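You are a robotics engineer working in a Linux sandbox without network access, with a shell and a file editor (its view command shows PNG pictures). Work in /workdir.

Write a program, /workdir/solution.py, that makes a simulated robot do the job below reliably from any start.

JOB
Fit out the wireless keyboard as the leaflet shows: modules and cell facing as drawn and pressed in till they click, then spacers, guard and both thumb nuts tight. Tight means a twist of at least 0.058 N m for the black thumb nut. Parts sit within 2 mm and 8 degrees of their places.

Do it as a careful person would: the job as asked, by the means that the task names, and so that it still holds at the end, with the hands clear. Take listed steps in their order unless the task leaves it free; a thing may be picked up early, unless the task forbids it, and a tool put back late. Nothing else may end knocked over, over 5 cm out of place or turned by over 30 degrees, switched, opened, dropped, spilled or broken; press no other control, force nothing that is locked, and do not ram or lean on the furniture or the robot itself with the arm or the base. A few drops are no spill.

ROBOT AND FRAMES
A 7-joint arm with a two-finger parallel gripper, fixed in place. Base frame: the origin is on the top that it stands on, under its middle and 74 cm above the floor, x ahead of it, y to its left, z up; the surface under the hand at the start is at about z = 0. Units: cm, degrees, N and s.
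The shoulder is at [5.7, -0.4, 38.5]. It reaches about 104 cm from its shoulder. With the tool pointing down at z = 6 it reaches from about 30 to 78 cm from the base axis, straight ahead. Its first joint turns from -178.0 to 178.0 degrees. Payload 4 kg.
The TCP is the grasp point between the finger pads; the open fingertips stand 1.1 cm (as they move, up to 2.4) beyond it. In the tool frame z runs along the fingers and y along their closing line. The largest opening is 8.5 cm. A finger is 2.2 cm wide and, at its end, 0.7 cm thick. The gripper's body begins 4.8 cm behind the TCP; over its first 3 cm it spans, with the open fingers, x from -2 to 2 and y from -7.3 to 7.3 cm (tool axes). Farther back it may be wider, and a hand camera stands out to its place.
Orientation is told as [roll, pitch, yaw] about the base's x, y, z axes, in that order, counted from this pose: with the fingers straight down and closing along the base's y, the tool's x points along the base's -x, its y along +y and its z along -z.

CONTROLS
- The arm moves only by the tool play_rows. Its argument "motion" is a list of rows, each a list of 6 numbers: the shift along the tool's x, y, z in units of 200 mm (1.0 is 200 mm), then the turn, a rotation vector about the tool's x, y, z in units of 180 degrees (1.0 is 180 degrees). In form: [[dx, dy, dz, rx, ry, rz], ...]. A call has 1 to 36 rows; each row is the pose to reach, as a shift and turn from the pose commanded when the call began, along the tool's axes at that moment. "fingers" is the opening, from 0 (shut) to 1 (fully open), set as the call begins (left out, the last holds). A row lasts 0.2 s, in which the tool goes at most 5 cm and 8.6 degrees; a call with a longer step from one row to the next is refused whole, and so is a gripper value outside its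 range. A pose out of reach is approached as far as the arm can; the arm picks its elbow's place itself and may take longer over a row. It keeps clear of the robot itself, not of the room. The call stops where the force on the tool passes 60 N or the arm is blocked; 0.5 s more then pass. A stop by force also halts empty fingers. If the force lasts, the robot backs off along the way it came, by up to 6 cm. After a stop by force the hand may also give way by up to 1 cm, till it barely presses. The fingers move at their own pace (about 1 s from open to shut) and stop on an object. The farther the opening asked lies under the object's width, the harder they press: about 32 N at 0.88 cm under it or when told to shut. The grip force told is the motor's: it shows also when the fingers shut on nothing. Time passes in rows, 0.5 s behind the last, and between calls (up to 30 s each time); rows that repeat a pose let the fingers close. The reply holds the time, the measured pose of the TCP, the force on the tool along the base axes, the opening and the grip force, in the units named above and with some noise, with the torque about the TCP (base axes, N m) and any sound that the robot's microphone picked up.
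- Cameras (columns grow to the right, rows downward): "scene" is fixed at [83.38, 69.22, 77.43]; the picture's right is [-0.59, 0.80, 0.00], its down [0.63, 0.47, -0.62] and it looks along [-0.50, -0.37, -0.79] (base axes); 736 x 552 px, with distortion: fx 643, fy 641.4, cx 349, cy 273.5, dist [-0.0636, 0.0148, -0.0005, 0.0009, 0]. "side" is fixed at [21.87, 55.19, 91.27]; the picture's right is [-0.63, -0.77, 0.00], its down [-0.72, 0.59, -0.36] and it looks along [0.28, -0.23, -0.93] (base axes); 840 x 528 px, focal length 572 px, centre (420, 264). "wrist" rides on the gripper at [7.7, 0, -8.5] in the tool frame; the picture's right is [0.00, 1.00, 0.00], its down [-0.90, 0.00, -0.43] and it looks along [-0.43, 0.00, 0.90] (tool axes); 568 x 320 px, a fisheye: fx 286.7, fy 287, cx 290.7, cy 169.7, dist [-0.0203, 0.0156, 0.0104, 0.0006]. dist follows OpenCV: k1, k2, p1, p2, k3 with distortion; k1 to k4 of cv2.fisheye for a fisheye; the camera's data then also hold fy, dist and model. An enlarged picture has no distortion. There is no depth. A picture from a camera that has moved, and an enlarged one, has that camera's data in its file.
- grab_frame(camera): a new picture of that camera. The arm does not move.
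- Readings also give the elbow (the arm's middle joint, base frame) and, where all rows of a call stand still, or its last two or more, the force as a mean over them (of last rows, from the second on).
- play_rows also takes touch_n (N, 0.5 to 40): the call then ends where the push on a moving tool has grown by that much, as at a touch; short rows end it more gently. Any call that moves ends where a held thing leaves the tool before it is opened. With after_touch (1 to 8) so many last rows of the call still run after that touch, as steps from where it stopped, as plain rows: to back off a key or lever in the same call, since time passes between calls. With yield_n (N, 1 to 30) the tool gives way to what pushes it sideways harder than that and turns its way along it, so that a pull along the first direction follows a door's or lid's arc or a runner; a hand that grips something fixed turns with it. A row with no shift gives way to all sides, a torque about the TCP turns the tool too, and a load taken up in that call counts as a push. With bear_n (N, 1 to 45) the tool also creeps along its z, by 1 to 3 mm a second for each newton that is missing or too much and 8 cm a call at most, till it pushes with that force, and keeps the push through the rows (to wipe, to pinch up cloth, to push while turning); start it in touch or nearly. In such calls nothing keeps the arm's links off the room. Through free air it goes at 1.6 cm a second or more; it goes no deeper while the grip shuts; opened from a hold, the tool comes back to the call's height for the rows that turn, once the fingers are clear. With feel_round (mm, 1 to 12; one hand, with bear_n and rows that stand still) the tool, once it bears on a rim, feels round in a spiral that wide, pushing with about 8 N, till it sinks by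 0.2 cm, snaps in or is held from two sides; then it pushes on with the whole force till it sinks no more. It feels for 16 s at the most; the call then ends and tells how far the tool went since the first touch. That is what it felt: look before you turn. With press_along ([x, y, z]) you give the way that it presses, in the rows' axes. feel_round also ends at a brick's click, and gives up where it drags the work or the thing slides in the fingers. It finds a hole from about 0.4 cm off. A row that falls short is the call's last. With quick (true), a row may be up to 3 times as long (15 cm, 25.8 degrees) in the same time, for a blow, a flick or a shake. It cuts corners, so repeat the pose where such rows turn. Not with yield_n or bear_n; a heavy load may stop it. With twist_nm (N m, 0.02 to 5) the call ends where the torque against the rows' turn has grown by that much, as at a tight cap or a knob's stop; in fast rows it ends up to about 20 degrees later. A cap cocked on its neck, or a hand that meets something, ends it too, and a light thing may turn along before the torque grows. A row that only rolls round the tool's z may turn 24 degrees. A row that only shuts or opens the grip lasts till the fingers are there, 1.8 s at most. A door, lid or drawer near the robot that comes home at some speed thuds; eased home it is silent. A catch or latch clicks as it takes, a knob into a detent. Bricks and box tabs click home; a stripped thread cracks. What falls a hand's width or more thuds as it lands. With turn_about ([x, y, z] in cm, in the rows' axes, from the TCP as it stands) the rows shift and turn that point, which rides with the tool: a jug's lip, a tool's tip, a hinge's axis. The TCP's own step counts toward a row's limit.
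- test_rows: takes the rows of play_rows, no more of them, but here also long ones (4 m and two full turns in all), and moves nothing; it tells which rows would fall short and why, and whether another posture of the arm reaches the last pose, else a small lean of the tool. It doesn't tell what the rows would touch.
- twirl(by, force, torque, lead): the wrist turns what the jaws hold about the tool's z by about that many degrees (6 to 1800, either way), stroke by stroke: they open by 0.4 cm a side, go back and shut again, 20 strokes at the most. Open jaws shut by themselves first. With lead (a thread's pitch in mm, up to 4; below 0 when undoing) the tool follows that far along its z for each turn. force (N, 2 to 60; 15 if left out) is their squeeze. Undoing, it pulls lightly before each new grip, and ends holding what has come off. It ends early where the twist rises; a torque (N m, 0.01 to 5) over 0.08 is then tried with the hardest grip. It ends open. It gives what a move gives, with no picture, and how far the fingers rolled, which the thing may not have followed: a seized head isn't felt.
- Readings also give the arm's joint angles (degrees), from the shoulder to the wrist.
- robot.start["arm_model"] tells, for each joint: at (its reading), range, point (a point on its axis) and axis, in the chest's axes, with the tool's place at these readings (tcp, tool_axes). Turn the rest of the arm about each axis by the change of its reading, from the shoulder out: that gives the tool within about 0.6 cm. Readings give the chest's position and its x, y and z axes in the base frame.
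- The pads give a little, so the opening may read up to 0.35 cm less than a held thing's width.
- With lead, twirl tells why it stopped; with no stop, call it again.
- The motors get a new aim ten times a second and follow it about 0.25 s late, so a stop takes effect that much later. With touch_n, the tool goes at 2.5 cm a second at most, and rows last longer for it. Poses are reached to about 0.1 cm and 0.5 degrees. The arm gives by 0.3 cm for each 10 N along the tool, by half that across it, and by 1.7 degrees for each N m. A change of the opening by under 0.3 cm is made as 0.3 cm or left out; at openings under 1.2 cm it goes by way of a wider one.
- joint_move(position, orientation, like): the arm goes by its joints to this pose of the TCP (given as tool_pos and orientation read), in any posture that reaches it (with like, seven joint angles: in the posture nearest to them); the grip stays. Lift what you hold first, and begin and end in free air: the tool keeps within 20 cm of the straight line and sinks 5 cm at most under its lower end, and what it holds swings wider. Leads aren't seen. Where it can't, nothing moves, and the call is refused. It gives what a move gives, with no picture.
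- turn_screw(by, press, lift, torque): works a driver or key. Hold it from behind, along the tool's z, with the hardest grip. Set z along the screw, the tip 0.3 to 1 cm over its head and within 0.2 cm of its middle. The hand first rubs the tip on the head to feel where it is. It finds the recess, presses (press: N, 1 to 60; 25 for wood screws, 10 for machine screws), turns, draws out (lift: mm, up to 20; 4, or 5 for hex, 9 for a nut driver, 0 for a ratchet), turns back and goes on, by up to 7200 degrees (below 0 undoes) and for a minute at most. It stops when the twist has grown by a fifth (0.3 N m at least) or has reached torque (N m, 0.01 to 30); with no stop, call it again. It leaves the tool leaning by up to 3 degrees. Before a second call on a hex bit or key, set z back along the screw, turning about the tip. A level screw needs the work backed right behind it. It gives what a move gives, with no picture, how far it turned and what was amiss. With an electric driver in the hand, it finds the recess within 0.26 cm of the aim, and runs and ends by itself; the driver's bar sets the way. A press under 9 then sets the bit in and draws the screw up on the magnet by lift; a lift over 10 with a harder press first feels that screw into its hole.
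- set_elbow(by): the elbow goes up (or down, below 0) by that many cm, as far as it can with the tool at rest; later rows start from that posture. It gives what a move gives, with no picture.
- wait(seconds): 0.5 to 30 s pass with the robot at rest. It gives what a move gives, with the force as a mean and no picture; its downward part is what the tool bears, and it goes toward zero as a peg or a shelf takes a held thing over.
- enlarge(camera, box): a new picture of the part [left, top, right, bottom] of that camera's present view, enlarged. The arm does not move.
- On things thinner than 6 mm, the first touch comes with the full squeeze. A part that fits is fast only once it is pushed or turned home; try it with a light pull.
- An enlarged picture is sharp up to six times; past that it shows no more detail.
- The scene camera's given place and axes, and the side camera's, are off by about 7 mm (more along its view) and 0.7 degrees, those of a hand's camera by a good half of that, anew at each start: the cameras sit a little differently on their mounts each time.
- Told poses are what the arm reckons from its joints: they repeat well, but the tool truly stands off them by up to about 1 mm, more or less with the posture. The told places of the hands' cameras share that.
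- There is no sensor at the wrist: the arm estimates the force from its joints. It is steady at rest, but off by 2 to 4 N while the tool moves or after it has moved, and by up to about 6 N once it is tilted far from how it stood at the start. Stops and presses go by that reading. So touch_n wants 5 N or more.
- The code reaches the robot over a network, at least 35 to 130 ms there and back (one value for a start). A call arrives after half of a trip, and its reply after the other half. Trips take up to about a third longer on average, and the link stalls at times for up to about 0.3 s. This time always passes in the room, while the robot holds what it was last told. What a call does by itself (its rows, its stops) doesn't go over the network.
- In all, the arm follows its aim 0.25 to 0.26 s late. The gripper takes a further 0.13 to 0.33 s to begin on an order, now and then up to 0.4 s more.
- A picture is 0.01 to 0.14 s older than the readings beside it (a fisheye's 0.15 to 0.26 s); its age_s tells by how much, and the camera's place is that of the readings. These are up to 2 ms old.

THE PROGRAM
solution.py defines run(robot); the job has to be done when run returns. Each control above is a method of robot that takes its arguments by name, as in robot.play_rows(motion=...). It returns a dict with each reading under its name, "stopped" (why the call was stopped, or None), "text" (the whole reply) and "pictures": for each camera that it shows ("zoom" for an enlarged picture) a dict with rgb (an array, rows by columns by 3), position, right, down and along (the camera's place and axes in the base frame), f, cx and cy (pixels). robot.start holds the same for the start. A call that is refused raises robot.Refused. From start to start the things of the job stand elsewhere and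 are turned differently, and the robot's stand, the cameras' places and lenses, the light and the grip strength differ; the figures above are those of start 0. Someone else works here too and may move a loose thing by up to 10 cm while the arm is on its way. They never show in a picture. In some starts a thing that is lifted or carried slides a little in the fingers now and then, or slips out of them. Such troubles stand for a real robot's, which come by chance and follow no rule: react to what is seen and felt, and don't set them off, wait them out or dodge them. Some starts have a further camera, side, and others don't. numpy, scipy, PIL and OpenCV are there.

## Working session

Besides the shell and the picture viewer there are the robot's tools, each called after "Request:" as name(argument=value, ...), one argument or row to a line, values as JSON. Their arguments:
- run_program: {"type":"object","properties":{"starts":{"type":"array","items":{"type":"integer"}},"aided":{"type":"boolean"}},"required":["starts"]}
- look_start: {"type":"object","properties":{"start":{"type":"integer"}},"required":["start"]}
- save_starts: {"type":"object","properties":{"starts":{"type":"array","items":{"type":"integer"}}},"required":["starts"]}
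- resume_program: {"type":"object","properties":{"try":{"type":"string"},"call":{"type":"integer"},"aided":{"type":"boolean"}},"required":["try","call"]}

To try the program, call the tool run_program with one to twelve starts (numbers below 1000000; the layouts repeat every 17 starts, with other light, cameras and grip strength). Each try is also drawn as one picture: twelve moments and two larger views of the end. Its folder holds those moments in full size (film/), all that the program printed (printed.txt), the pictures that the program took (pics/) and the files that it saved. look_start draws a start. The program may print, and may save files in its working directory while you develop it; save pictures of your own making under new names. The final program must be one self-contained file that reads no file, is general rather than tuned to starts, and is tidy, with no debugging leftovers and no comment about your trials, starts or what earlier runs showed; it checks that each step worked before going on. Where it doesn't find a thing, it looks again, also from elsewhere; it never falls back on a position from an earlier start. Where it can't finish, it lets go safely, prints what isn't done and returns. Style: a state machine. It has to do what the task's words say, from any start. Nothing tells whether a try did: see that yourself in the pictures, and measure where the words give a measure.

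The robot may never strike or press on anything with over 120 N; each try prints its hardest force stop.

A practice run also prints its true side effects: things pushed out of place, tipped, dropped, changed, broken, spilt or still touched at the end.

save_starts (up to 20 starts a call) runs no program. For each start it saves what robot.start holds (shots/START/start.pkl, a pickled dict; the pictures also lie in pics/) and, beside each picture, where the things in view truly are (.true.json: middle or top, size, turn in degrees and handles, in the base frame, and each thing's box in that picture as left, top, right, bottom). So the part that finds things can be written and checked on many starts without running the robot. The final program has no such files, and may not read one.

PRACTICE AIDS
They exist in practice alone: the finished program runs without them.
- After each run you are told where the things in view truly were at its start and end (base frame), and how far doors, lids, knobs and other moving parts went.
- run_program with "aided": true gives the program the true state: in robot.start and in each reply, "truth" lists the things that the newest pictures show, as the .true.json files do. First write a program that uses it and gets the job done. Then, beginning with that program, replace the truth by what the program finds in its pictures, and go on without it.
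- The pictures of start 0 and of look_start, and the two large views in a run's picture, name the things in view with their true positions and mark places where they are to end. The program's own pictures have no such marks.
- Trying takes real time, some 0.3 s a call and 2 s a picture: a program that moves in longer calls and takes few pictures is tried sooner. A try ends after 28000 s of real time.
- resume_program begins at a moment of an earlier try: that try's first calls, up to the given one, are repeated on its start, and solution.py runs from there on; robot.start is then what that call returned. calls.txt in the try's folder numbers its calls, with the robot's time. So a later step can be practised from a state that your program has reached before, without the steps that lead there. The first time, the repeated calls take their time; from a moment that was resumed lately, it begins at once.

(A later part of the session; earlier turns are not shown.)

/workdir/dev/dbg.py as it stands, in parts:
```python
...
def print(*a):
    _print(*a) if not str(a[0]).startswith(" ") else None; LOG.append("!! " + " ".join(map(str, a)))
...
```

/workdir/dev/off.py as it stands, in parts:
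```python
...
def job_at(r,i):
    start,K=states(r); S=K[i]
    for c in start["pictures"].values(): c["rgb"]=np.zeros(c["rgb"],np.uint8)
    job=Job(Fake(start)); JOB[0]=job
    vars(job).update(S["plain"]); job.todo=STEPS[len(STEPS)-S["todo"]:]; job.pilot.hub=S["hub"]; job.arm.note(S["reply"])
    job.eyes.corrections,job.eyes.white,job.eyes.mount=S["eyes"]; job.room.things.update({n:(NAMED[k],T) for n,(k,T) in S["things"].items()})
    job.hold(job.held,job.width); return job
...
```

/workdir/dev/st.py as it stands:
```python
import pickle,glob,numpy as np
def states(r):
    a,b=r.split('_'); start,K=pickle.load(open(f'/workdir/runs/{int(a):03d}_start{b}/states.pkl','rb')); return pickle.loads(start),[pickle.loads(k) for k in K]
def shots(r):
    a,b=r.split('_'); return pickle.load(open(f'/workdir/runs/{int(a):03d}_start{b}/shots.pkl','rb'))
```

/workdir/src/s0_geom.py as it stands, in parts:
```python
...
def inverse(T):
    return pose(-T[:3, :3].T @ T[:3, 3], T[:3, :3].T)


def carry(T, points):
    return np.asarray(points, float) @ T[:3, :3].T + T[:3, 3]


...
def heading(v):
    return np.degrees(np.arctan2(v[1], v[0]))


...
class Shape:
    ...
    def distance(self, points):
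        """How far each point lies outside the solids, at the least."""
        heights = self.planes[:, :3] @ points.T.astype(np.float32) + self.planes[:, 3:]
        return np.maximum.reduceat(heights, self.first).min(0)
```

```bash
cd /workdir; ls runs/036_start10 runs/036_start10/film; head -c 1200 runs/036_start10/calls.txt; awk '{print}' runs/036_start10/trace.txt | grep -n "" | sed -n '1,110p' | cut -c1-170
```

```text
runs/036_start10:
calls.txt
film
film.png
log.txt
pics
printed.txt
shots.pkl
solution.py
states.pkl
trace.txt

runs/036_start10/film:
00_0s.png
01_55s.png
02_93s.png
03_140s.png
04_216s.png
05_318s.png
06_405s.png
07_570s.png
08_788s.png
09_986s.png
10_1161s.png
11_1376s.png
1 0.1 s enlarge
2 1.7 s play_rows
3 12.2 s joint_move
4 14.1 s joint_move
5 15.1 s wait
6 15.1 s enlarge
7 17.1 s joint_move
8 18.1 s wait
9 18.1 s enlarge
10 21.1 s joint_move
11 22.1 s wait
12 22.2 s enlarge
13 26.1 s joint_move
14 27.1 s wait
15 27.2 s enlarge
16 31.1 s joint_move
17 32.1 s wait
18 32.1 s enlarge
19 35.2 s joint_move
20 36.2 s wait
21 36.3 s enlarge
22 49.6 s joint_move
23 50.7 s wait
24 50.7 s enlarge
25 54.3 s joint_move
26 55.3 s wait
27 55.4 s enlarge
28 61.1 s joint_move
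29 62.2 s wait
30 62.2 s enlarge
31 65.0 s joint_move
32 66.0 s wait
33 66.0 s enlarge
34 69.4 s joint_move
35 70.5 s wait
36 70.5 s enlarge
37 73.5 s joint_move
38 74.5 s wait
39 74.6 s enlarge
40 78.8 s joint_move
41 79.9 s wait
42 79.9 s enlarge
43 83.8 s joint_move
44 84.8 s wait
45 84.8 s enlarge
46 87.4 s joint_move
47 88.5 s wait
48 88.5 s enlarge
49 91.8 s joint_move
50 92.9 s wait
51 92.9 s enlarge
52 94.7 s joint_move
53 95.7 s wait
54 95.9 s enlarge
55 100.0 s joint_move
56 101.0 s wait
57 101.1 s enlarge
58 104.3 s joint_move
59 105.3 s wait
60 105.4 s enlarge
61 110.0 s joint_move
62 111.1 s wait
63 111.1 s enlarge
64 114.1 s joint_move
65 115.1 s wait
66 115.2 s enlarge
67 1191:== [0] find_kit
2:2 t=1.7 play_rows 4 [-0.01  0.   -6.81  0.    0.    0.  ] {} -> [46.67, 15.33, 37.01] [0.0, -0.1, 0.0] F[-0.5, 0.5, 1.1] M[0.06, -0.08, -0.09] o=8.53  
3:3 t=12.2 joint_move 0  {} -> [57.23, 5.65, 35.99] [0.0, 0.1, 134.0] F[-0.5, 3.1, 1.3] M[-0.39, -0.15, -0.12] o=8.53  
4:== [1] calibrate
5:4 t=14.1 joint_move 0  {} -> [56.6, 6.38, 21.94] [0.0, 0.1, 134.1] F[-1.5, 1.4, 1.8] M[-0.02, -0.23, 0.07] o=8.53  
6:5 t=15.1 wait 0  {'seconds': 0.5} -> [56.62, 6.37, 22.02] [-0.1, 0.1, 134.0] F[-0.9, 1.4, 1.2] M[-0.04, -0.16, 0.04] o=8.53  
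7:7 t=17.1 joint_move 0  {} -> [58.8, 4.98, 12.93] [0.1, -22.0, 134.2] F[-1.2, 2.0, 0.1] M[-0.24, -0.02, 0.11] o=8.53  
8:8 t=18.1 wait 0  {'seconds': 0.5} -> [58.79, 4.99, 12.96] [0.1, -21.9, 134.1] F[-1.4, 1.9, 0.4] M[-0.23, -0.03, 0.1] o=8.53  
9:10 t=21.1 joint_move 0  {} -> [55.5, 7.43, 13.52] [0.1, 0.0, -165.9] F[-1.1, 0.9, 2.2] M[-0.06, -0.27, -0.13] o=8.53  
10:11 t=22.1 wait 0  {'seconds': 0.5} -> [55.52, 7.42, 13.51] [0.1, 0.0, -165.9] F[-1.0, 0.7, 2.1] M[-0.03, -0.26, -0.13] o=8.53  
11:13 t=26.1 joint_move 0  {} -> [55.97, 6.99, 13.49] [0.0, -0.2, -105.9] F[-1.7, 1.2, 1.5] M[-0.2, -0.25, -0.06] o=8.53  
12:14 t=27.1 wait 0  {'seconds': 0.5} -> [55.96, 6.97, 13.52] [0.1, -0.2, -106.0] F[-1.7, 1.0, 1.9] M[-0.17, -0.22, -0.06] o=8.53  
13:16 t=31.1 joint_move 0  {} -> [56.63, 7.07, 13.55] [0.2, 0.2, -46.1] F[-1.7, -0.2, 3.3] M[0.01, -0.33, -0.12] o=8.53  
14:17 t=32.1 wait 0  {'seconds': 0.5} -> [56.62, 7.08, 13.54] [0.1, 0.2, -46.2] F[-1.7, -0.2, 3.2] M[0.01, -0.34, -0.11] o=8.53  
15:19 t=35.2 joint_move 0  {} -> [56.87, 7.66, 13.46] [0.1, 0.0, 13.9] F[-1.4, 1.8, 1.4] M[-0.29, -0.26, -0.13] o=8.53  
16:20 t=36.2 wait 0  {'seconds': 0.5} -> [56.89, 7.66, 13.51] [0.1, -0.1, 13.8] F[-1.2, 2.2, 1.8] M[-0.36, -0.24, -0.12] o=8.53  
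17:22 t=49.6 joint_move 0  {} -> [53.88, 5.24, 13.12] [0.1, -20.0, 44.1] F[-0.3, 1.6, 1.8] M[-0.19, 0.0, -0.11] o=8.53  
18:23 t=50.7 wait 0  {'seconds': 0.5} -> [53.88, 5.19, 13.1] [0.0, -20.0, 44.1] F[-0.1, 0.7, 2.2] M[-0.1, 0.03, -0.07] o=8.53  
19:25 t=54.3 joint_move 0  {} -> [56.46, 8.17, 13.53] [0.1, 0.1, 74.0] F[0.1, 1.9, 1.2] M[-0.34, -0.03, -0.18] o=8.53  
20:26 t=55.3 wait 0  {'seconds': 0.5} -> [56.46, 8.17, 13.55] [0.1, 0.0, 74.0] F[0.0, 2.2, 1.3] M[-0.37, -0.05, -0.18] o=8.53  
21:28 t=61.1 joint_move 0  {} -> [58.14, 5.67, 30.42] [-0.2, -21.9, 134.8] F[0.1, 0.4, 2.5] M[-0.13, -0.05, -0.25] o=8.53  
22:29 t=62.2 wait 0  {'seconds': 0.5} -> [58.15, 5.68, 30.41] [-0.1, -21.9, 134.8] F[0.2, 0.5, 2.6] M[-0.15, -0.05, -0.23] o=8.53  
23:== [2] survey
24:31 t=65.0 joint_move 0  {} -> [54.91, 12.41, 16.87] [-0.1, -15.1, 160.0] F[0.9, 2.0, 1.4] M[-0.16, 0.1, -0.09] o=8.53  
25:32 t=66.0 wait 0  {'seconds': 0.5} -> [54.94, 12.39, 16.92] [-0.2, -15.1, 159.9] F[0.3, 1.9, 1.4] M[-0.15, 0.02, -0.1] o=8.53  
26:34 t=69.4 joint_move 0  {} -> [48.28, 8.43, 16.89] [-0.1, -15.0, 80.1] F[-1.0, 2.5, 2.3] M[-0.37, -0.07, -0.13] o=8.53  
27:35 t=70.5 wait 0  {'seconds': 0.5} -> [48.27, 8.43, 16.86] [0.0, -15.0, 80.1] F[-0.9, 2.4, 2.3] M[-0.36, -0.06, -0.13] o=8.53  
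28:37 t=73.5 joint_move 0  {} -> [64.42, 12.65, 25.29] [0.3, -15.1, 60.1] F[0.3, 0.8, 0.8] M[-0.2, 0.01, -0.02] o=8.53  
29:38 t=74.5 wait 0  {'seconds': 0.5} -> [64.42, 12.65, 25.33] [0.3, -15.1, 60.1] F[0.3, 0.8, 0.8] M[-0.2, 0.02, -0.02] o=8.53  
30:40 t=78.8 joint_move 0  {} -> [58.23, 34.68, 23.08] [-0.2, 50.0, 139.9] F[0.6, 1.3, 1.3] M[0.03, 0.04, -0.05] o=8.53  
31:41 t=79.9 wait 0  {'seconds': 0.5} -> [58.22, 34.66, 23.06] [-0.2, 49.9, 139.9] F[0.6, 1.3, 1.4] M[0.03, 0.05, -0.05] o=8.53  
32:43 t=83.8 joint_move 0  {} -> [69.64, 30.63, 10.0] [0.3, 0.1, 119.9] F[1.2, 0.2, 1.0] M[-0.03, 0.12, -0.08] o=8.53  
33:44 t=84.8 wait 0  {'seconds': 0.5} -> [69.65, 30.65, 10.08] [0.2, 0.2, 119.9] F[1.0, 0.0, 0.8] M[0.01, 0.09, -0.08] o=8.53  
34:46 t=87.4 joint_move 0  {} -> [60.63, 22.79, 10.06] [-0.2, -15.0, 120.0] F[0.9, 0.6, 1.2] M[0.0, 0.1, -0.09] o=8.53  
35:47 t=88.5 wait 0  {'seconds': 0.5} -> [60.62, 22.84, 10.02] [-0.1, -15.1, 120.0] F[0.6, 0.8, 0.6] M[-0.01, 0.05, -0.1] o=8.53  
36:49 t=91.8 joint_move 0  {} -> [59.03, 22.74, 10.84] [-0.2, -15.0, 120.0] F[-1.2, -0.1, 0.2] M[0.13, -0.24, -0.25] o=8.53  
37:50 t=92.9 wait 0  {'seconds': 0.5} -> [59.01, 22.7, 10.75] [-0.1, -15.1, 120.0] F[-0.9, -0.1, -0.4] M[0.14, -0.17, -0.23] o=8.53  
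38:52 t=94.7 joint_move 0  {} -> [59.13, 30.18, 9.99] [0.0, -0.1, 160.2] F[-0.7, 0.6, 0.5] M[0.02, -0.19, 0.01] o=8.53  
39:53 t=95.7 wait 0  {'seconds': 0.5} -> [59.15, 30.16, 10.04] [-0.1, -0.1, 160.1] F[-0.1, 0.3, 0.5] M[0.05, -0.13, 0.02] o=8.53  
40:55 t=100.0 joint_move 0  {} -> [67.28, 18.98, 10.04] [0.0, 0.1, 140.2] F[-0.3, 0.8, 2.9] M[-0.12, -0.03, 0.01] o=8.53  
41:56 t=101.0 wait 0  {'seconds': 0.5} -> [67.28, 18.98, 10.04] [0.0, 0.1, 140.1] F[-0.2, 0.9, 2.7] M[-0.14, -0.02, 0.01] o=8.53  
42:58 t=104.3 joint_move 0  {} -> [70.8, 28.63, 10.02] [0.2, -0.1, 179.8] F[0.2, 2.1, 1.3] M[-0.27, -0.07, -0.01] o=8.53  
43:59 t=105.3 wait 0  {'seconds': 0.5} -> [70.8, 28.64, 10.02] [0.2, -0.1, 179.8] F[0.4, 2.1, 1.2] M[-0.28, -0.05, -0.01] o=8.53  
44:61 t=110.0 joint_move 0  {} -> [63.8, 20.58, 10.72] [0.0, -15.1, 179.9] F[-1.2, 1.7, 1.4] M[-0.13, -0.11, -0.03] o=8.53  
45:62 t=111.1 wait 0  {'seconds': 0.5} -> [63.81, 20.57, 10.74] [0.0, -15.1, 179.9] F[-1.3, 1.7, 1.4] M[-0.13, -0.12, -0.03] o=8.53  
46:64 t=114.1 joint_move 0  {} -> [59.14, 25.73, 10.0] [0.1, -14.9, -140.0] F[2.0, -0.1, 0.9] M[0.14, 0.29, -0.07] o=8.53  
47:65 t=115.1 wait 0  {'seconds': 0.5} -> [59.14, 25.73, 9.99] [0.1, -14.9, -140.0] F[2.0, 0.0, 0.8] M[0.12, 0.29, -0.07] o=8.53  
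48:67 t=119.4 joint_move 0  {} -> [51.97, -2.66, 25.35] [-0.1, -15.0, -160.0] F[-0.3, 0.5, 1.2] M[0.1, -0.01, -0.04] o=8.53  
49:68 t=120.4 wait 0  {'seconds': 0.5} -> [51.96, -2.66, 25.35] [-0.1, -15.1, -160.0] F[-0.4, 0.5, 1.1] M[0.09, -0.03, -0.04] o=8.53  
50:70 t=123.5 joint_move 0  {} -> [37.41, 5.59, 25.37] [0.1, -15.1, -80.2] F[0.9, 0.8, 1.1] M[0.06, 0.12, -0.07] o=8.53  
51:71 t=124.5 wait 0  {'seconds': 0.5} -> [37.42, 5.58, 25.34] [0.0, -15.1, -80.3] F[1.0, 0.6, 0.9] M[0.09, 0.13, -0.07] o=8.53  
52:73 t=127.4 joint_move 0  {} -> [53.81, -17.15, 9.1] [0.0, -15.1, -80.3] F[1.4, 0.1, -0.3] M[0.05, 0.24, -0.03] o=8.53  
53:74 t=128.4 wait 0  {'seconds': 0.5} -> [53.82, -17.12, 9.12] [0.0, -15.1, -80.3] F[1.3, 0.1, -0.3] M[0.06, 0.23, -0.03] o=8.53  
54:76 t=130.1 joint_move 0  {} -> [42.78, -22.09, 10.87] [0.1, -15.1, -80.1] F[-0.6, 1.2, 2.0] M[0.11, -0.12, 0.08] o=8.53  
55:77 t=131.2 wait 0  {'seconds': 0.5} -> [42.81, -22.11, 10.87] [0.0, -15.1, -80.2] F[-0.1, 1.1, 1.9] M[0.12, -0.04, 0.03] o=8.53  
56:79 t=139.5 joint_move 0  {} -> [48.26, -8.55, 11.88] [0.0, -15.2, -80.2] F[1.4, 2.0, 1.0] M[-0.25, 0.14, -0.07] o=8.53  
57:80 t=140.6 wait 0  {'seconds': 0.5} -> [48.26, -8.6, 11.89] [0.0, -15.1, -80.2] F[1.3, 2.1, 1.0] M[-0.26, 0.13, -0.07] o=8.53  
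58:82 t=143.2 joint_move 0  {} -> [36.8, -10.6, 11.95] [0.3, -15.1, -80.1] F[0.7, 2.6, 1.3] M[-0.18, -0.04, -0.11] o=8.53  
59:83 t=144.2 wait 0  {'seconds': 0.5} -> [36.8, -10.6, 11.91] [0.2, -15.1, -80.1] F[0.7, 2.5, 1.5] M[-0.16, -0.03, -0.11] o=8.53  
60:85 t=152.8 joint_move 0  {} -> [34.76, 0.61, 10.9] [0.2, -15.2, -80.1] F[0.1, 0.1, 2.9] M[0.15, -0.16, 0.05] o=8.53  
61:86 t=153.9 wait 0  {'seconds': 0.5} -> [34.77, 0.63, 10.91] [0.2, -15.1, -80.1] F[-0.1, 0.0, 2.9] M[0.18, -0.21, 0.07] o=8.53  
62:88 t=157.2 joint_move 0  {} -> [28.9, -4.54, 10.93] [0.2, -14.9, -160.0] F[1.1, 0.1, 1.3] M[0.1, 0.12, -0.11] o=8.53  
63:89 t=158.2 wait 0  {'seconds': 0.5} -> [28.91, -4.54, 10.94] [0.2, -14.9, -159.9] F[1.1, 0.1, 1.3] M[0.1, 0.11, -0.11] o=8.53  
64:91 t=166.7 joint_move 0  {} -> [48.24, -2.55, 10.03] [-0.2, -0.2, -160.2] F[1.3, 2.0, 1.1] M[-0.49, 0.19, -0.1] o=8.53  
65:92 t=167.7 wait 0  {'seconds': 0.5} -> [48.22, -2.55, 10.06] [-0.1, 0.0, -160.2] F[1.5, 2.0, 1.1] M[-0.49, 0.21, -0.11] o=8.53  
66:94 t=169.2 joint_move 0  {} -> [50.16, -13.56, 10.07] [-0.1, -0.1, -180.0] F[-0.5, 1.7, 2.4] M[-0.16, 0.12, -0.13] o=8.53  
67:95 t=170.2 wait 0  {'seconds': 0.5} -> [50.19, -13.55, 10.09] [0.0, -0.1, -179.9] F[-0.3, 1.8, 2.6] M[-0.17, 0.15, -0.12] o=8.53  
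68:== [3] begin_step
69:== [4] pick
70:97 t=174.8 play_rows 3 [0. 0. 0. 0. 0. 0.] {'fingers': 0.34} -> [50.19, -13.55, 10.08] [0.0, -0.1, -179.9] F[-0.2, 1.7, 2.4] M[-0.15, 0.16, -0.12] o=2.92  
71:98 t=178.1 joint_move 0  {} -> [47.28, -25.71, 5.16] [10.3, 21.7, -170.2] F[-1.2, 0.7, 2.5] M[0.06, 0.02, 0.05] o=2.92  
72:99 t=181.3 joint_move 0  {} -> [46.26, -19.28, 14.84] [-0.4, 58.2, -175.0] F[-0.8, 3.4, 3.0] M[-0.19, 0.24, -0.51] o=2.92  
73:100 t=182.7 joint_move 0  {} -> [46.26, -19.32, 5.78] [-0.4, 58.3, -175.0] F[-1.2, 3.3, 1.1] M[-0.21, -0.06, -0.19] o=2.92  
74:101 t=183.8 wait 0  {'seconds': 0.5} -> [46.27, -19.3, 5.82] [-0.4, 58.2, -175.0] F[-1.2, 3.2, 1.2] M[-0.21, -0.05, -0.18] o=2.92  
75:103 t=187.7 play_rows 15 [-2.85  0.01  1.77  0.    0.    0.  ] {'touch_n': 6.5} -> [46.31, -19.31, 2.49] [-0.4, 58.2, -175.0] F[1.5, 3.6, 3.0] M[-0.2, 0.34, -0.22] o=2
76:104 t=189.8 play_rows 9 [-0.54  0.    0.34  0.    0.    0.  ] {'touch_n': 6.5} -> [46.34, -19.41, 2.24] [-0.5, 58.2, -175.0] F[1.4, 2.2, 2.3] M[-0.11, 0.18, -0.13] o=2
77:105 t=190.7 play_rows 2 [ 0.05 -0.   -0.03  0.    0.    0.  ] {} -> [46.3, -19.37, 2.28] [-0.4, 58.3, -175.1] F[3.4, 0.9, 2.7] M[-0.04, 0.07, -0.18] o=2.88  
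78:106 t=192.4 play_rows 3 [0. 0. 0. 0. 0. 0.] {'fingers': 0.0} -> [46.3, -19.37, 2.28] [-0.4, 58.3, -175.1] F[1.0, 2.0, 2.7] M[-0.02, 0.25, -0.12] o=1.8  
79:107 t=194.2 play_rows 6 [ 2.98 -0.01 -1.84  0.    0.    0.  ] {} -> [46.27, -19.31, 5.82] [-0.4, 58.3, -175.1] F[0.7, 3.9, 2.1] M[-0.28, 0.19, -0.5] o=1.8  
80:108 t=195.2 wait 0  {'seconds': 0.5} -> [46.26, -19.3, 5.8] [-0.4, 58.3, -175.1] F[0.7, 4.1, 2.2] M[-0.3, 0.2, -0.52] o=1.8  
81:== [5] lay_down
82:111 t=202.1 play_rows 24 [  4.2  -13.85  -2.39  30.94 -61.4  -86.32] {} -> [45.12, -5.55, 10.66] [-0.1, -19.0, -88.8] F[-1.7, 0.1, -0.1] M[0.08, -0.32, 0.07] o=1.8  
83:112 t=207.4 play_rows 24 [ 22.92  20.86  -9.67 -15.36 -24.89 -24.68] {} -> [65.41, 19.64, 12.36] [0.0, -44.1, -59.7] F[-1.9, -0.7, 0.9] M[0.12, -0.19, 0.33] o=1.8  
84:113 t=208.4 play_rows 4 [ 3.    1.22  2.74  0.21 -0.31  0.21] {} -> [66.37, 20.58, 8.57] [-0.1, -44.6, -60.0] F[-0.8, -0.5, 0.7] M[0.16, -0.03, 0.36] o=0.0 stopped in 
85:== [6] recover
86:== [7] locate
87:114 t=209.5 joint_move 0  {} -> [66.42, 20.66, 12.6] [0.1, -44.4, -60.1] F[0.1, -0.7, -0.1] M[0.1, -0.04, 0.04] o=0.0  
88:115 t=212.1 joint_move 0  {} -> [76.72, 37.93, 7.06] [28.1, -22.0, -47.6] F[-0.6, 1.2, 3.5] M[-0.14, 0.13, -0.1] o=0.0  
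89:116 t=215.7 joint_move 0  {} -> [88.02, 36.47, 16.89] [56.3, -24.1, -66.9] F[-0.3, 2.7, 1.8] M[-0.27, 0.19, -0.35] o=0.0  
90:117 t=221.1 joint_move 0  {} -> [67.26, 20.15, 10.68] [0.2, -15.2, -80.0] F[0.8, 0.8, 0.4] M[-0.02, 0.13, 0.03] o=0.0  
91:118 t=222.1 wait 0  {'seconds': 0.5} -> [67.27, 20.18, 10.71] [0.3, -15.2, -80.0] F[0.7, 1.0, 0.4] M[-0.05, 0.1, 0.03] o=0.0  
92:120 t=224.0 joint_move 0  {} -> [72.02, 14.58, 9.99] [-0.1, -0.1, -119.9] F[0.4, 1.6, 0.4] M[-0.2, 0.15, -0.11] o=0.0  
93:121 t=225.1 wait 0  {'seconds': 0.5} -> [72.06, 14.6, 10.0] [0.0, -0.1, -119.9] F[0.6, 2.8, 0.7] M[-0.39, 0.16, -0.11] o=0.0  
94:== [8] pick
95:123 t=230.2 play_rows 3 [0. 0. 0. 0. 0. 0.] {'fingers': 0.34} -> [72.06, 14.6, 10.0] [0.0, -0.1, -119.9] F[0.7, 2.7, 0.7] M[-0.37, 0.17, -0.11] o=2.88  
96:124 t=233.8 joint_move 0  {} -> [66.35, 20.51, 7.24] [-0.1, -0.2, -59.4] F[0.9, -0.3, 1.8] M[0.19, 0.07, -0.02] o=2.88  
97:125 t=234.8 wait 0  {'seconds': 0.5} -> [66.36, 20.49, 7.23] [-0.1, -0.2, -59.5] F[1.0, -0.2, 1.8] M[0.18, 0.08, -0.02] o=2.88  
98:127 t=235.9 play_rows 2 [ 0.02 -0.05 -0.07 -0.06  0.09 -0.18] {} -> [66.27, 20.44, 7.36] [-0.1, -0.2, -59.0] F[0.8, 0.1, 2.0] M[0.11, 0.1, -0.09] o=2.88  
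99:128 t=236.8 play_rows 2 [ 0.01  0.06  0.06 -0.06  0.09  0.32] {} -> [66.35, 20.44, 7.23] [-0.1, -0.2, -59.5] F[0.7, 0.5, 2.0] M[-0.03, 0.12, -0.04] o=2.88  
100:129 t=237.8 play_rows 2 [ 0.05 -0.01 -0.07 -0.06  0.09 -0.18] {} -> [66.24, 20.51, 7.32] [0.1, 0.3, -59.5] F[1.1, 1.3, 2.2] M[-0.14, 0.19, -0.1] o=2.88  
101:130 t=241.3 play_rows 15 [-0.02 -0.01  3.35  0.    0.    0.  ] {'touch_n': 6.5} -> [66.26, 20.52, 3.96] [0.1, 0.3, -59.5] F[-0.9, 1.2, 3.0] M[-0.12, -0.1, 0.07] o=2.8
102:131 t=242.2 play_rows 2 [-0.06  0.03  0.16  0.14 -0.41 -0.18] {} -> [66.37, 20.43, 3.83] [-0.1, -0.2, -59.0] F[-0.9, -0.2, 2.1] M[0.05, -0.05, 0.1] o=2.88  
103:132 t=243.2 play_rows 2 [ 0.07 -0.02  0.03 -0.06  0.09  0.32] {} -> [66.26, 20.51, 3.75] [-0.1, -0.2, -59.5] F[0.3, 1.1, 2.2] M[-0.09, 0.09, 0.08] o=2.88  
104:133 t=244.1 play_rows 2 [-0.05  0.03 -0.05 -0.06  0.09 -0.18] {} -> [66.4, 20.45, 3.86] [-0.1, -0.2, -59.5] F[-0.1, 1.1, 3.0] M[-0.22, 0.03, 0.0] o=2.88  
105:134 t=245.1 play_rows 2 [ 0.07 -0.06  0.06 -0.06  0.09 -0.18] {} -> [66.26, 20.52, 3.75] [-0.1, -0.2, -59.0] F[-0.3, 1.3, 1.7] M[-0.16, -0.06, 0.02] o=2.88  
106:135 t=246.8 play_rows 3 [0. 0. 0. 0. 0. 0.] {'fingers': 0.0} -> [66.26, 20.52, 3.74] [-0.1, -0.2, -59.0] F[-0.3, 1.0, 1.5] M[-0.11, -0.06, 0.01] o=1.8  
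107:136 t=248.5 play_rows 6 [-0.01 -0.01 -3.5   0.    0.    0.  ] {} -> [66.26, 20.5, 7.28] [-0.1, -0.2, -59.0] F[0.1, 0.8, 3.4] M[-0.06, 0.0, -0.26] o=1.8  
108:137 t=249.6 wait 0  {'seconds': 0.5} -> [66.26, 20.5, 7.26] [-0.1, -0.2, -59.0] F[0.1, 0.8, 3.5] M[-0.06, -0.01, -0.26] o=1.8  
109:== [9] bring
110:140 t=253.8 play_rows 13 [ -5.68 -17.03  -1.78   0.39  -0.14 -13.76] {} -> [54.58, 6.86, 9.02] [-0.3, -0.1, -45.2] F[-0.8, 1.5, 0.4] M[-0.16, -0.15, 0.0] o=1.8  
```

View /workdir/runs/036_start10/film.png

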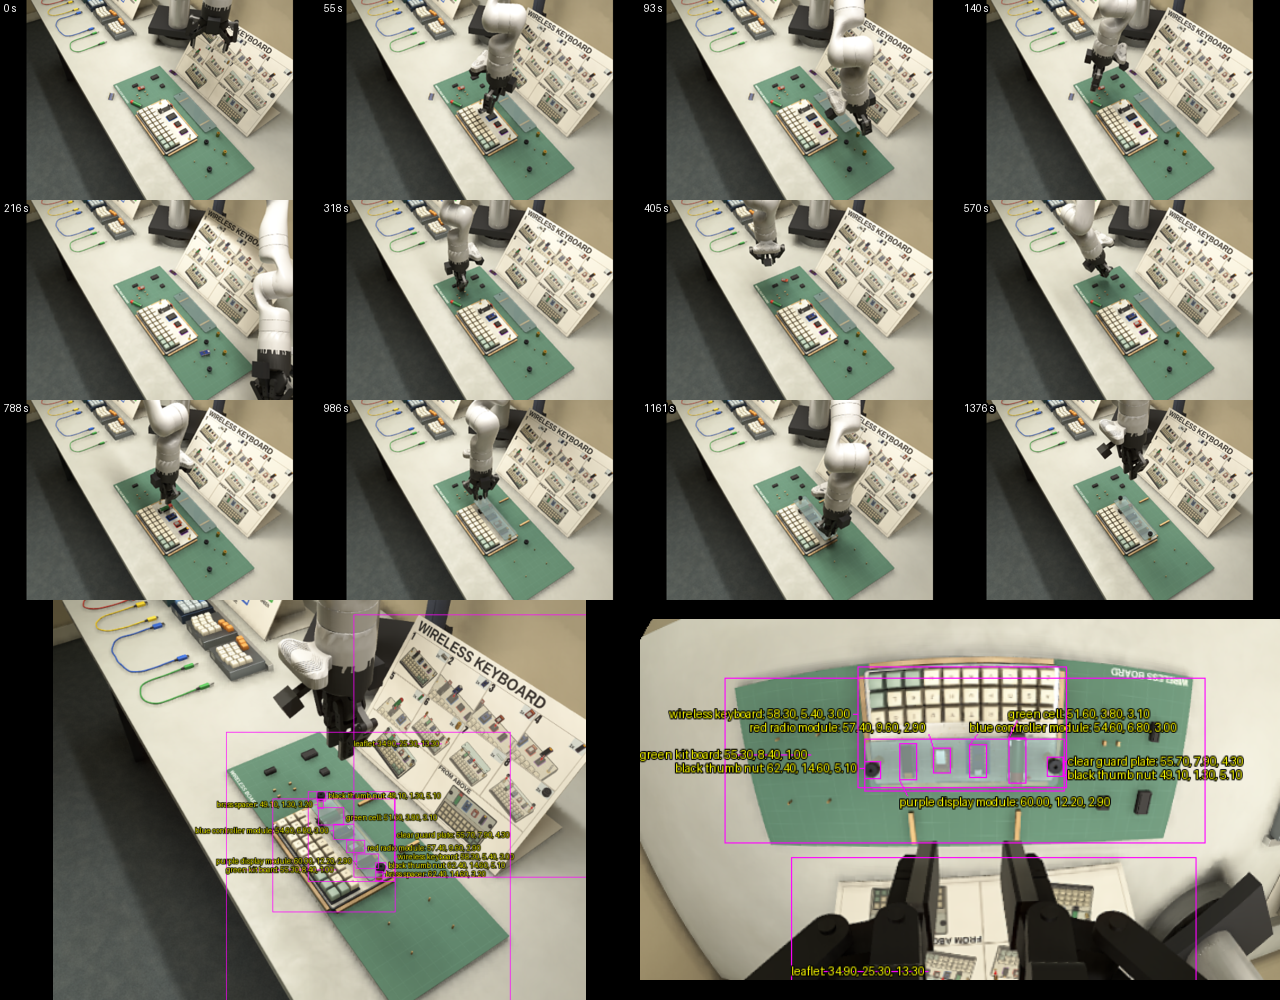

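```bash
cd /workdir; cat > /tmp/a.py <<'EOF'
import cv2,glob,numpy as np
fs=sorted(glob.glob('runs/036_start10/film/*.png'))
ims=[cv2.imread(f,0).astype(np.float32) for f in fs]
print(ims[0].shape)
h,w=ims[0].shape
ref=ims[3]
for name,(x0,y0,x1,y1) in dict(right=(int(w*.86),int(h*.40),int(w*.96),int(h*.58)),left=(int(w*.62),int(h*.3),int(w*.72),int(h*.42))).items():
    print(name,[tuple(np.round(cv2.phaseCorrelate(ref[y0:y1,x0:x1].copy(),im[y0:y1,x0:x1].copy())[0],1)) for im in ims])
EOF
python /tmp/a.py | sed 's/np.float64//g'; grep -n "" runs/036_start10/trace.txt | sed -n '195,300p' | grep -v wait | cut -c1-150
```

```text
(400, 640)
right [((-0.0), (0.1)), ((-0.0), (-0.0)), ((-0.0), (0.0)), ((0.0), (0.0)), ((1.0), (1.7)), ((0.0), (-0.0)), ((0.0), (-0.0)), ((0.6), (0.6)), ((0.6), (0.6)), ((0.8), (0.7)), ((0.7), (0.6)), ((0.7), (0.5))]
left [((0.0), (-0.1)), ((0.0), (-0.0)), ((-1.2), (0.5)), ((0.0), (0.0)), ((-0.0), (-0.0)), ((0.0), (0.0)), ((0.0), (0.0)), ((1.4), (0.7)), ((1.4), (0.7)), ((1.4), (0.7)), ((1.8), (-0.9)), ((1.4), (0.7))]
196:233 t=414.0 play_rows 15 [0.01 0.02 3.35 0.   0.   0.  ] {'touch_n': 6.5} -> [37.96, -7.88, 4.0] [-0.3, -0.1, -91.1] F[0.0, -0.4, 1.2] M[0.13, 0.0
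197:234 t=414.9 play_rows 2 [ 0.02 -0.01  0.18 -0.13 -0.05 -0.13] {} -> [38.0, -7.9, 3.85] [-0.2, -0.1, -90.5] F[-0.4, 2.1, 2.0] M[-0.24, -0.07, 0.11]
198:235 t=415.8 play_rows 2 [ 0.04 -0.05  0.03 -0.02 -0.05  0.47] {} -> [37.97, -7.79, 3.75] [-0.2, -0.1, -91.1] F[-0.2, 1.0, 2.2] M[-0.08, -0.1, 0.09
199:236 t=416.8 play_rows 2 [-0.07 -0.02 -0.07 -0.03 -0.05 -0.13] {} -> [37.88, -7.9, 3.86] [-0.2, -0.1, -91.1] F[0.1, 0.1, 1.7] M[0.05, -0.02, 0.0] o
200:237 t=417.7 play_rows 2 [ 0.05  0.07  0.04 -0.03 -0.05 -0.13] {} -> [38.0, -7.87, 3.84] [-0.2, -0.1, -91.1] F[0.1, 0.2, 1.4] M[-0.03, -0.04, -0.02
201:238 t=419.2 play_rows 3 [0. 0. 0. 0. 0. 0.] {'fingers': 0.0} -> [38.0, -7.87, 3.84] [-0.2, -0.1, -91.1] F[0.1, 0.1, 1.5] M[-0.02, -0.04, -0.02] o=
202:239 t=421.0 play_rows 6 [-0.01 -0.01 -3.5   0.    0.    0.  ] {} -> [37.98, -7.82, 7.33] [-0.2, -0.1, -91.1] F[1.9, 0.1, 0.3] M[0.03, 0.21, -0.18]
204:== [24] bring
205:243 t=426.9 play_rows 18 [ 17.72  19.14  -1.97   0.57   0.73 -46.02] {} -> [57.4, 9.63, 9.18] [-0.4, 0.7, -45.0] F[-2.1, 0.7, 2.2] M[-0.1, -0.33, 
206:== [25] line_up
208:246 t=430.7 play_rows 7 [-0.12 -0.01  2.54 -0.1   0.07 -0.02] {} -> [57.45, 9.47, 6.66] [-0.4, 0.7, -45.0] F[0.9, 1.9, 1.5] M[-0.19, 0.12, 0.09] o
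210:250 t=434.5 play_rows 5 [ 0.    0.06  0.65 -0.23 -0.23 -0.1 ] {} -> [57.47, 9.57, 6.04] [0.0, 0.5, -45.1] F[0.8, 1.4, 1.1] M[-0.13, 0.08, 0.08] o=
211:251 t=435.4 play_rows 2 [-0.05 -0.03  0.03  0.17 -0.03 -0.1 ] {} -> [57.47, 9.45, 5.92] [-0.2, 0.6, -44.7] F[0.2, 1.6, 1.8] M[-0.18, 0.01, 0.06] o
212:252 t=436.4 play_rows 2 [ 0.04  0.06 -0.09 -0.03 -0.13  0.3 ] {} -> [57.47, 9.56, 6.06] [-0.2, 0.6, -45.2] F[0.9, 1.0, 1.1] M[-0.1, 0.08, 0.01] o=
213:253 t=437.3 play_rows 2 [-0.04 -0.02  0.05 -0.03 -0.13 -0.2 ] {} -> [57.5, 9.48, 6.06] [-0.5, 0.2, -44.7] F[1.2, 0.9, -0.1] M[-0.11, 0.18, 0.0] o=
214:== [26] set_down
215:254 t=439.8 play_rows 18 [-0.    0.01  1.02  0.    0.    0.  ] {'touch_n': 6.5} -> [57.52, 9.48, 5.71] [-0.5, 0.2, -44.7] F[-0.6, 0.1, 1.0] M[-0.0
216:255 t=441.1 play_rows 4 [0. 0. 0. 0. 0. 0.] {'bear_n': 16} -> [57.53, 9.5, 5.7] [-0.6, 0.0, -44.7] F[-5.8, -0.9, 15.9] M[-0.13, 0.05, 0.06] o=1.58
217:256 t=457.9 play_rows 4 [0. 0. 0. 0. 0. 0.] {'bear_n': 16, 'feel_round': 3} -> [57.17, 9.49, 5.37] [3.1, -1.3, -43.1] F[2.2, 0.4, 11.3] M[0.03, 0.
218:257 t=459.2 play_rows 4 [0. 0. 0. 0. 0. 0.] {'bear_n': 23} -> [57.17, 9.5, 5.37] [2.9, -1.4, -43.5] F[-2.2, -2.0, 24.1] M[0.01, 0.44, 0.0] o=1.58 
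219:258 t=460.6 play_rows 4 [0. 0. 0. 0. 0. 0.] {'bear_n': 4} -> [57.15, 9.49, 5.38] [3.3, -1.5, -43.5] F[5.2, 0.8, 4.0] M[0.08, 0.13, 0.0] o=1.58  
220:259 t=462.5 play_rows 3 [0. 0. 0. 0. 0. 0.] {'fingers': 0.27} -> [57.15, 9.49, 5.38] [3.2, -1.5, -43.5] F[0.9, 0.0, 2.5] M[0.06, 0.14, 0.02] o=2.2
222:261 t=465.3 play_rows 6 [-0.09  0.2  -3.49  0.    0.    0.  ] {} -> [56.79, 9.43, 8.7] [2.8, -1.2, -43.5] F[-0.5, 0.4, 0.4] M[0.07, -0.01, -0.1] o
224:== [27] recover
225:== [28] locate
226:264 t=468.3 joint_move 0  {} -> [61.75, 13.36, 12.04] [-0.2, 0.2, -40.1] F[-2.7, 1.7, 1.3] M[-0.25, -0.51, -0.19] o=2.27  
228:267 t=471.1 joint_move 0  {} -> [54.17, 4.31, 12.03] [0.1, 0.1, -40.1] F[1.0, 1.6, 2.1] M[-0.1, 0.22, 0.0] o=2.27  
230:== [29] press_home
231:270 t=478.6 play_rows 3 [0. 0. 0. 0. 0. 0.] {'fingers': 0.0} -> [54.2, 4.35, 12.02] [0.0, 0.1, -40.1] F[1.1, 1.6, 2.2] M[-0.1, 0.23, 0.0] o=0.0  
232:271 t=479.7 joint_move 0  {} -> [57.61, 9.42, 9.39] [-0.1, 0.3, -45.0] F[0.0, 1.8, 1.3] M[-0.25, -0.08, 0.09] o=0.0  
233:272 t=484.3 play_rows 20 [-0.02  0.01  3.7   0.    0.    0.  ] {'touch_n': 6.5} -> [57.66, 9.42, 6.22] [0.0, 0.3, -44.9] F[1.6, 0.3, 3.2] M[0.05, 
234:273 t=485.6 play_rows 4 [0. 0. 0. 0. 0. 0.] {'bear_n': 24} -> [57.78, 9.51, 5.88] [0.0, 0.2, -44.9] F[-5.5, -0.7, 22.0] M[-0.05, 0.25, 0.15] o=0.0
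235:274 t=486.9 play_rows 4 [0. 0. 0. 0. 0. 0.] {'bear_n': 4} -> [57.76, 9.48, 5.92] [0.1, 0.3, -44.9] F[0.8, 2.1, 3.8] M[0.0, 0.04, 0.14] o=0.0  
236:275 t=488.7 play_rows 6 [ 0.02  0.01 -3.5   0.    0.    0.  ] {} -> [57.64, 9.44, 9.36] [0.0, 0.3, -44.9] F[-0.5, 1.2, 0.2] M[-0.06, -0.13, -0.08]
237:276 t=490.6 play_rows 3 [0. 0. 0. 0. 0. 0.] {'fingers': 0.47} -> [57.64, 9.44, 9.34] [0.0, 0.3, -44.9] F[-0.3, 1.5, 0.1] M[-0.09, -0.11, -0.08] o=
238:== [30] check
240:== [31] end_step
241:== [32] begin_step
242:== [33] pick
243:279 t=493.9 play_rows 3 [0. 0. 0. 0. 0. 0.] {'fingers': 0.58} -> [57.64, 9.44, 9.34] [0.0, 0.3, -44.9] F[-0.5, 1.4, 0.2] M[-0.09, -0.14, -0.08] o=
244:280 t=495.0 joint_move 0  {} -> [57.75, 9.49, 13.43] [0.0, 0.2, -44.9] F[1.6, 1.4, 2.4] M[-0.13, 0.27, -0.16] o=4.9  
245:281 t=497.4 joint_move 0  {} -> [30.02, 1.68, 10.0] [0.3, 45.0, -33.9] F[0.3, 0.8, 1.1] M[0.01, -0.06, -0.18] o=4.9  
246:282 t=498.4 joint_move 0  {} -> [30.08, 1.66, 5.95] [0.1, 45.1, -34.0] F[-0.2, -0.4, 0.6] M[0.19, 0.11, -0.14] o=4.9  
248:285 t=503.1 play_rows 15 [-2.36 -0.    2.37  0.    0.    0.  ] {'touch_n': 6.5} -> [30.09, 1.7, 2.6] [0.1, 45.0, -34.0] F[0.1, -0.1, -0.2] M[0.09,
249:286 t=505.4 play_rows 10 [-0.5 -0.   0.5  0.   0.   0. ] {'touch_n': 6.5} -> [30.08, 1.69, 2.28] [0.1, 45.0, -34.0] F[1.7, -0.5, 0.9] M[0.11, 0.08
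250:287 t=506.3 play_rows 2 [ 0.1  0.  -0.1  0.   0.   0. ] {} -> [30.09, 1.68, 2.42] [0.1, 44.9, -34.0] F[1.7, -0.4, 0.2] M[0.13, 0.08, -0.01] o=4.9 
251:288 t=508.1 play_rows 3 [0. 0. 0. 0. 0. 0.] {'fingers': 0.0} -> [30.1, 1.68, 2.42] [0.1, 44.9, -34.0] F[1.9, -0.3, 0.4] M[0.12, 0.11, 0.0] o=3.82 
252:289 t=510.6 play_rows 6 [ 2.47  0.   -2.48  0.    0.    0.  ] {} -> [30.1, 1.72, 5.92] [0.1, 44.9, -34.0] F[1.5, 0.6, 1.0] M[-0.01, 0.11, -0.17] o
254:== [34] lay_down
255:293 t=517.1 play_rows 9 [ -8.89  -2.96 -10.46 -18.34   0.51  18.33] {} -> [39.79, -8.41, 6.97] [-0.3, 45.4, -59.8] F[1.3, 1.0, -0.2] M[-0.01, 0.17
257:296 t=523.1 play_rows 19 [-2.54  0.01  2.5   0.    0.    0.  ] {'touch_n': 6.5} -> [39.79, -8.43, 3.42] [-0.3, 45.4, -60.3] F[-0.3, 1.2, 0.7] M[0.
258:297 t=524.4 play_rows 3 [0. 0. 0. 0. 0. 0.] {'fingers': 0.53} -> [39.79, -8.42, 3.41] [-0.3, 45.4, -60.3] F[0.0, 0.9, -0.1] M[0.03, 0.03, -0.09] o
260:299 t=527.2 play_rows 6 [ 2.49 -0.01 -2.46  0.    0.    0.  ] {} -> [39.79, -8.41, 6.92] [-0.3, 45.4, -60.3] F[-0.3, 0.9, -0.2] M[0.02, -0.03, -0.
261:== [35] locate
262:300 t=530.0 joint_move 0  {} -> [44.96, -7.18, 14.01] [0.0, 0.0, -79.9] F[-0.5, 1.7, 1.5] M[-0.26, -0.14, -0.15] o=4.46  
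263:301 t=531.2 joint_move 0  {} -> [44.93, -7.22, 9.98] [-0.1, 0.1, -79.9] F[0.0, 0.6, 0.6] M[-0.06, -0.06, 0.08] o=4.46  
265:304 t=534.0 joint_move 0  {} -> [33.36, -9.24, 9.98] [0.0, 0.0, -79.9] F[0.5, 0.7, 2.0] M[0.02, 0.12, -0.09] o=4.46  
267:== [36] pick
268:307 t=538.8 play_rows 3 [0. 0. 0. 0. 0. 0.] {'fingers': 0.29} -> [33.4, -9.23, 10.0] [-0.1, 0.0, -79.9] F[0.7, 0.9, 2.0] M[0.0, 0.14, -0.09] o=2.4
269:308 t=540.7 joint_move 0  {} -> [33.41, -9.13, 18.97] [0.0, 0.0, -79.9] F[-0.4, 0.3, 0.8] M[-0.02, 0.0, -0.07] o=2.48  
270:309 t=543.9 joint_move 0  {} -> [35.56, -19.06, 8.57] [16.9, 6.4, -105.9] F[0.2, 0.2, 2.4] M[0.01, 0.08, 0.08] o=2.48  
271:310 t=546.8 joint_move 0  {} -> [37.8, -7.86, 15.56] [0.0, 65.2, -150.0] F[-0.2, 4.0, 2.1] M[-0.28, 0.13, -0.51] o=2.48  
272:311 t=548.2 joint_move 0  {} -> [37.83, -7.93, 6.48] [0.3, 65.3, -149.7] F[-1.1, 2.9, 2.6] M[-0.31, 0.17, -0.16] o=2.48  
274:314 t=550.3 play_rows 2 [ 0.07  0.04 -0.06 -0.08 -0.06  0.06] {} -> [37.77, -8.07, 6.61] [0.3, 65.2, -149.7] F[0.4, 3.2, 2.5] M[-0.28, 0.27, -0.2]
275:315 t=551.2 play_rows 2 [ 0.02 -0.04  0.08 -0.08 -0.06  0.06] {} -> [37.84, -7.94, 6.62] [0.3, 65.2, -149.8] F[0.7, 2.6, 2.4] M[-0.27, 0.22, -0.1]
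276:316 t=552.1 play_rows 2 [-0.04  0.04 -0.03  0.01 -0.06  0.02] {} -> [37.87, -8.04, 6.61] [0.3, 65.2, -149.7] F[0.5, 3.0, 2.2] M[-0.3, 0.21, -0.18]
277:317 t=555.7 play_rows 15 [-3.04 -0.01  1.41  0.    0.    0.  ] {'touch_n': 6.5} -> [37.81, -8.03, 3.24] [0.0, 64.7, -150.0] F[-0.1, 3.9, 2.2] M[-0
278:318 t=557.6 play_rows 9 [-0.55  0.    0.26  0.    0.    0.  ] {'touch_n': 6.5} -> [37.78, -8.04, 3.04] [0.0, 64.7, -150.0] F[-0.1, 4.7, 4.0] M[-0.
279:319 t=558.5 play_rows 2 [ 0.04  0.   -0.02  0.    0.    0.  ] {} -> [37.78, -8.04, 3.04] [0.0, 64.7, -150.0] F[-0.3, 4.8, 3.6] M[-0.3, 0.26, -0.38
280:320 t=560.3 play_rows 3 [0. 0. 0. 0. 0. 0.] {'fingers': 0.0} -> [37.78, -8.02, 3.06] [0.0, 64.7, -150.0] F[0.7, 3.9, 2.9] M[-0.24, 0.26, -0.3] o=1
281:321 t=562.2 play_rows 7 [ 3.16  0.   -1.5   0.    0.    0.  ] {} -> [37.74, -8.0, 6.6] [0.1, 64.7, -149.9] F[-0.9, 3.2, 1.8] M[-0.13, 0.07, -0.59]
283:== [37] lay_down
284:328 t=569.7 play_rows 24 [  0.42   0.38   0.24  83.69 -26.02 -91.52] {} -> [38.36, -8.17, 6.91] [0.2, 20.2, -28.0] F[-1.4, 1.8, 1.0] M[-0.24, -0.2
285:329 t=574.9 play_rows 24 [  -0.32    0.13   -0.36   -4.37  -25.81 -124.01] {} -> [38.72, -8.28, 7.11] [0.1, -23.9, 93.6] F[-0.1, 3.1, 0.3] M[-0.32
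286:== [38] recover
287:== [39] locate
288:330 t=585.2 joint_move 0  {} -> [44.64, -6.57, 9.97] [0.0, -15.1, 100.0] F[-0.1, 0.8, 1.2] M[-0.08, -0.12, -0.13] o=0.0  
290:333 t=588.1 joint_move 0  {} -> [32.59, -5.66, 11.89] [-0.1, -15.2, 100.1] F[1.1, 1.2, 1.4] M[-0.05, 0.08, -0.02] o=0.0  
292:== [40] pick
293:336 t=595.3 play_rows 3 [0. 0. 0. 0. 0. 0.] {'fingers': 0.29} -> [32.62, -5.64, 11.88] [0.0, -15.2, 100.1] F[1.1, 1.3, 1.1] M[-0.08, 0.05, -0.04] 
294:337 t=605.0 joint_move 0  {} -> [38.85, -7.41, 10.65] [-0.2, 60.2, -100.8] F[1.7, 3.3, 0.4] M[-0.2, 0.14, 0.01] o=2.48  
295:338 t=606.0 joint_move 0  {} -> [38.92, -7.48, 6.64] [0.1, 60.1, -100.5] F[0.4, 3.5, 2.2] M[-0.35, 0.09, -0.1] o=2.48  
297:341 t=608.0 play_rows 2 [ 0.08 -0.02  0.01  0.11  0.13  0.01] {} -> [38.87, -7.37, 6.76] [0.1, 60.0, -100.5] F[0.1, 2.4, 3.2] M[-0.41, 0.04, -0.22
298:342 t=609.0 play_rows 2 [-0.05  0.02 -0.05  0.11  0.13  0.01] {} -> [38.89, -7.45, 6.7] [-0.1, 60.3, -100.3] F[0.5, 1.4, 2.7] M[-0.25, 0.1, -0.15]
299:343 t=612.5 play_rows 15 [-2.91  0.    1.66  0.    0.    0.  ] {'touch_n': 6.5} -> [38.89, -7.44, 3.39] [-0.1, 60.3, -100.3] F[-0.6, 2.4, 2.4] M[-
300:344 t=614.8 play_rows 9 [-0.53  0.    0.3   0.    0.    0.  ] {'touch_n': 6.5} -> [38.88, -7.5, 3.12] [0.0, 60.5, -100.2] F[0.0, 2.1, 3.5] M[-0.3,
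```

```bash
cd /workdir; cat dev/off.py; cat > /tmp/a.py <<'EOF'
exec(open('/workdir/dev/off.py').read())
for k in (33,34,35,36,37,38):
    job=job_at('036_start10',k)
    q=job.arm.joints; kin=job.pilot.kinematics
    T,links=kin.links(q); sh,L=job.room.things['leaflet']
    hand=carry(job.arm.pose,job.pilot.hand())
    d=sh.distance(carry(inverse(L),hand)); dl=sh.distance(carry(inverse(L),links))
    print(k,q,'hand',d.min(),job.pilot.hand()[d.argmin()],'links',dl.round(0))
print(L[:3,3],heading(L[:3,0]), carry(L,[[-21,0,0],[21,0,0],[-21,15.4,26],[21,15.4,26]]))
EOF
python /tmp/a.py
```

```text
"""offline: rebuild a Job from a saved state (no robot)"""
import sys,pickle,os
os.environ['OMP_NUM_THREADS']='1'; os.environ['OPENBLAS_NUM_THREADS']='1'
sys.path.insert(0,'/workdir/dev')
import glob
src=''.join(open(f).read() for f in sorted(glob.glob('/workdir/src/s*.py')))+open('/workdir/dev/dbg.py').read()
exec(compile(src,'sol','exec'))
from st import states,shots
class Fake:
    class Refused(Exception): pass
    def __init__(s,start): s.start=start
    def test_rows(s,**k): return dict(text='')
def job_at(r,i):
    start,K=states(r); S=K[i]
    for c in start["pictures"].values(): c["rgb"]=np.zeros(c["rgb"],np.uint8)
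    job=Job(Fake(start)); JOB[0]=job
    vars(job).update(S["plain"]); job.todo=STEPS[len(STEPS)-S["todo"]:]; job.pilot.hub=S["hub"]; job.arm.note(S["reply"])
    job.eyes.corrections,job.eyes.white,job.eyes.mount=S["eyes"]; job.room.things.update({n:(NAMED[k],T) for n,(k,T) in S["things"].items()})
    job.hold(job.held,job.width); return job
def view_at(r,k,job):
    s=shots(r)[k]; p=dict(s['pic']); p['rgb']=cv2.imdecode(p['rgb'],1)
    v=View(p,job.eyes.corrections[s['cam']],job.eyes.white)
    v.masks=[(Shape([("black",box(*sp)) for sp in finger_boxes(s['opening'])],10),s['tool'])]
    return v,s
def drawn(v,shape,T,col=(0,255,0),im=None):
    im=np.clip(v.image[:,:,::-1],0,255).astype(np.uint8).copy() if im is None else im
    for p in outline(shape,T,v)[1]: cv2.circle(im,tuple(int(x) for x in p),2,col,-1)
    return im
def flush():
    _print('\n'.join(LOG)); LOG.clear()
print=_printTraceback (most recent call last):
  File "/tmp/a.py", line 3, in <module>
    job=job_at('036_start10',k)
  File "<string>", line 14, in job_at
  File "/workdir/dev/st.py", line 3, in states
    a,b=r.split('_'); start,K=pickle.load(open(f'/workdir/runs/{int(a):03d}_start{b}/states.pkl','rb')); return pickle.loads(start),[pickle.loads(k) for k in K]
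                                          ~~~~^^^^^^^^^^^^^^^^^^^^^^^^^^^^^^^^^^^^^^^^^^^^^^^^^^^^^^^^
FileNotFoundError: [Errno 2] No such file or directory: '/workdir/runs/036_startstart10/states.pkl'
```

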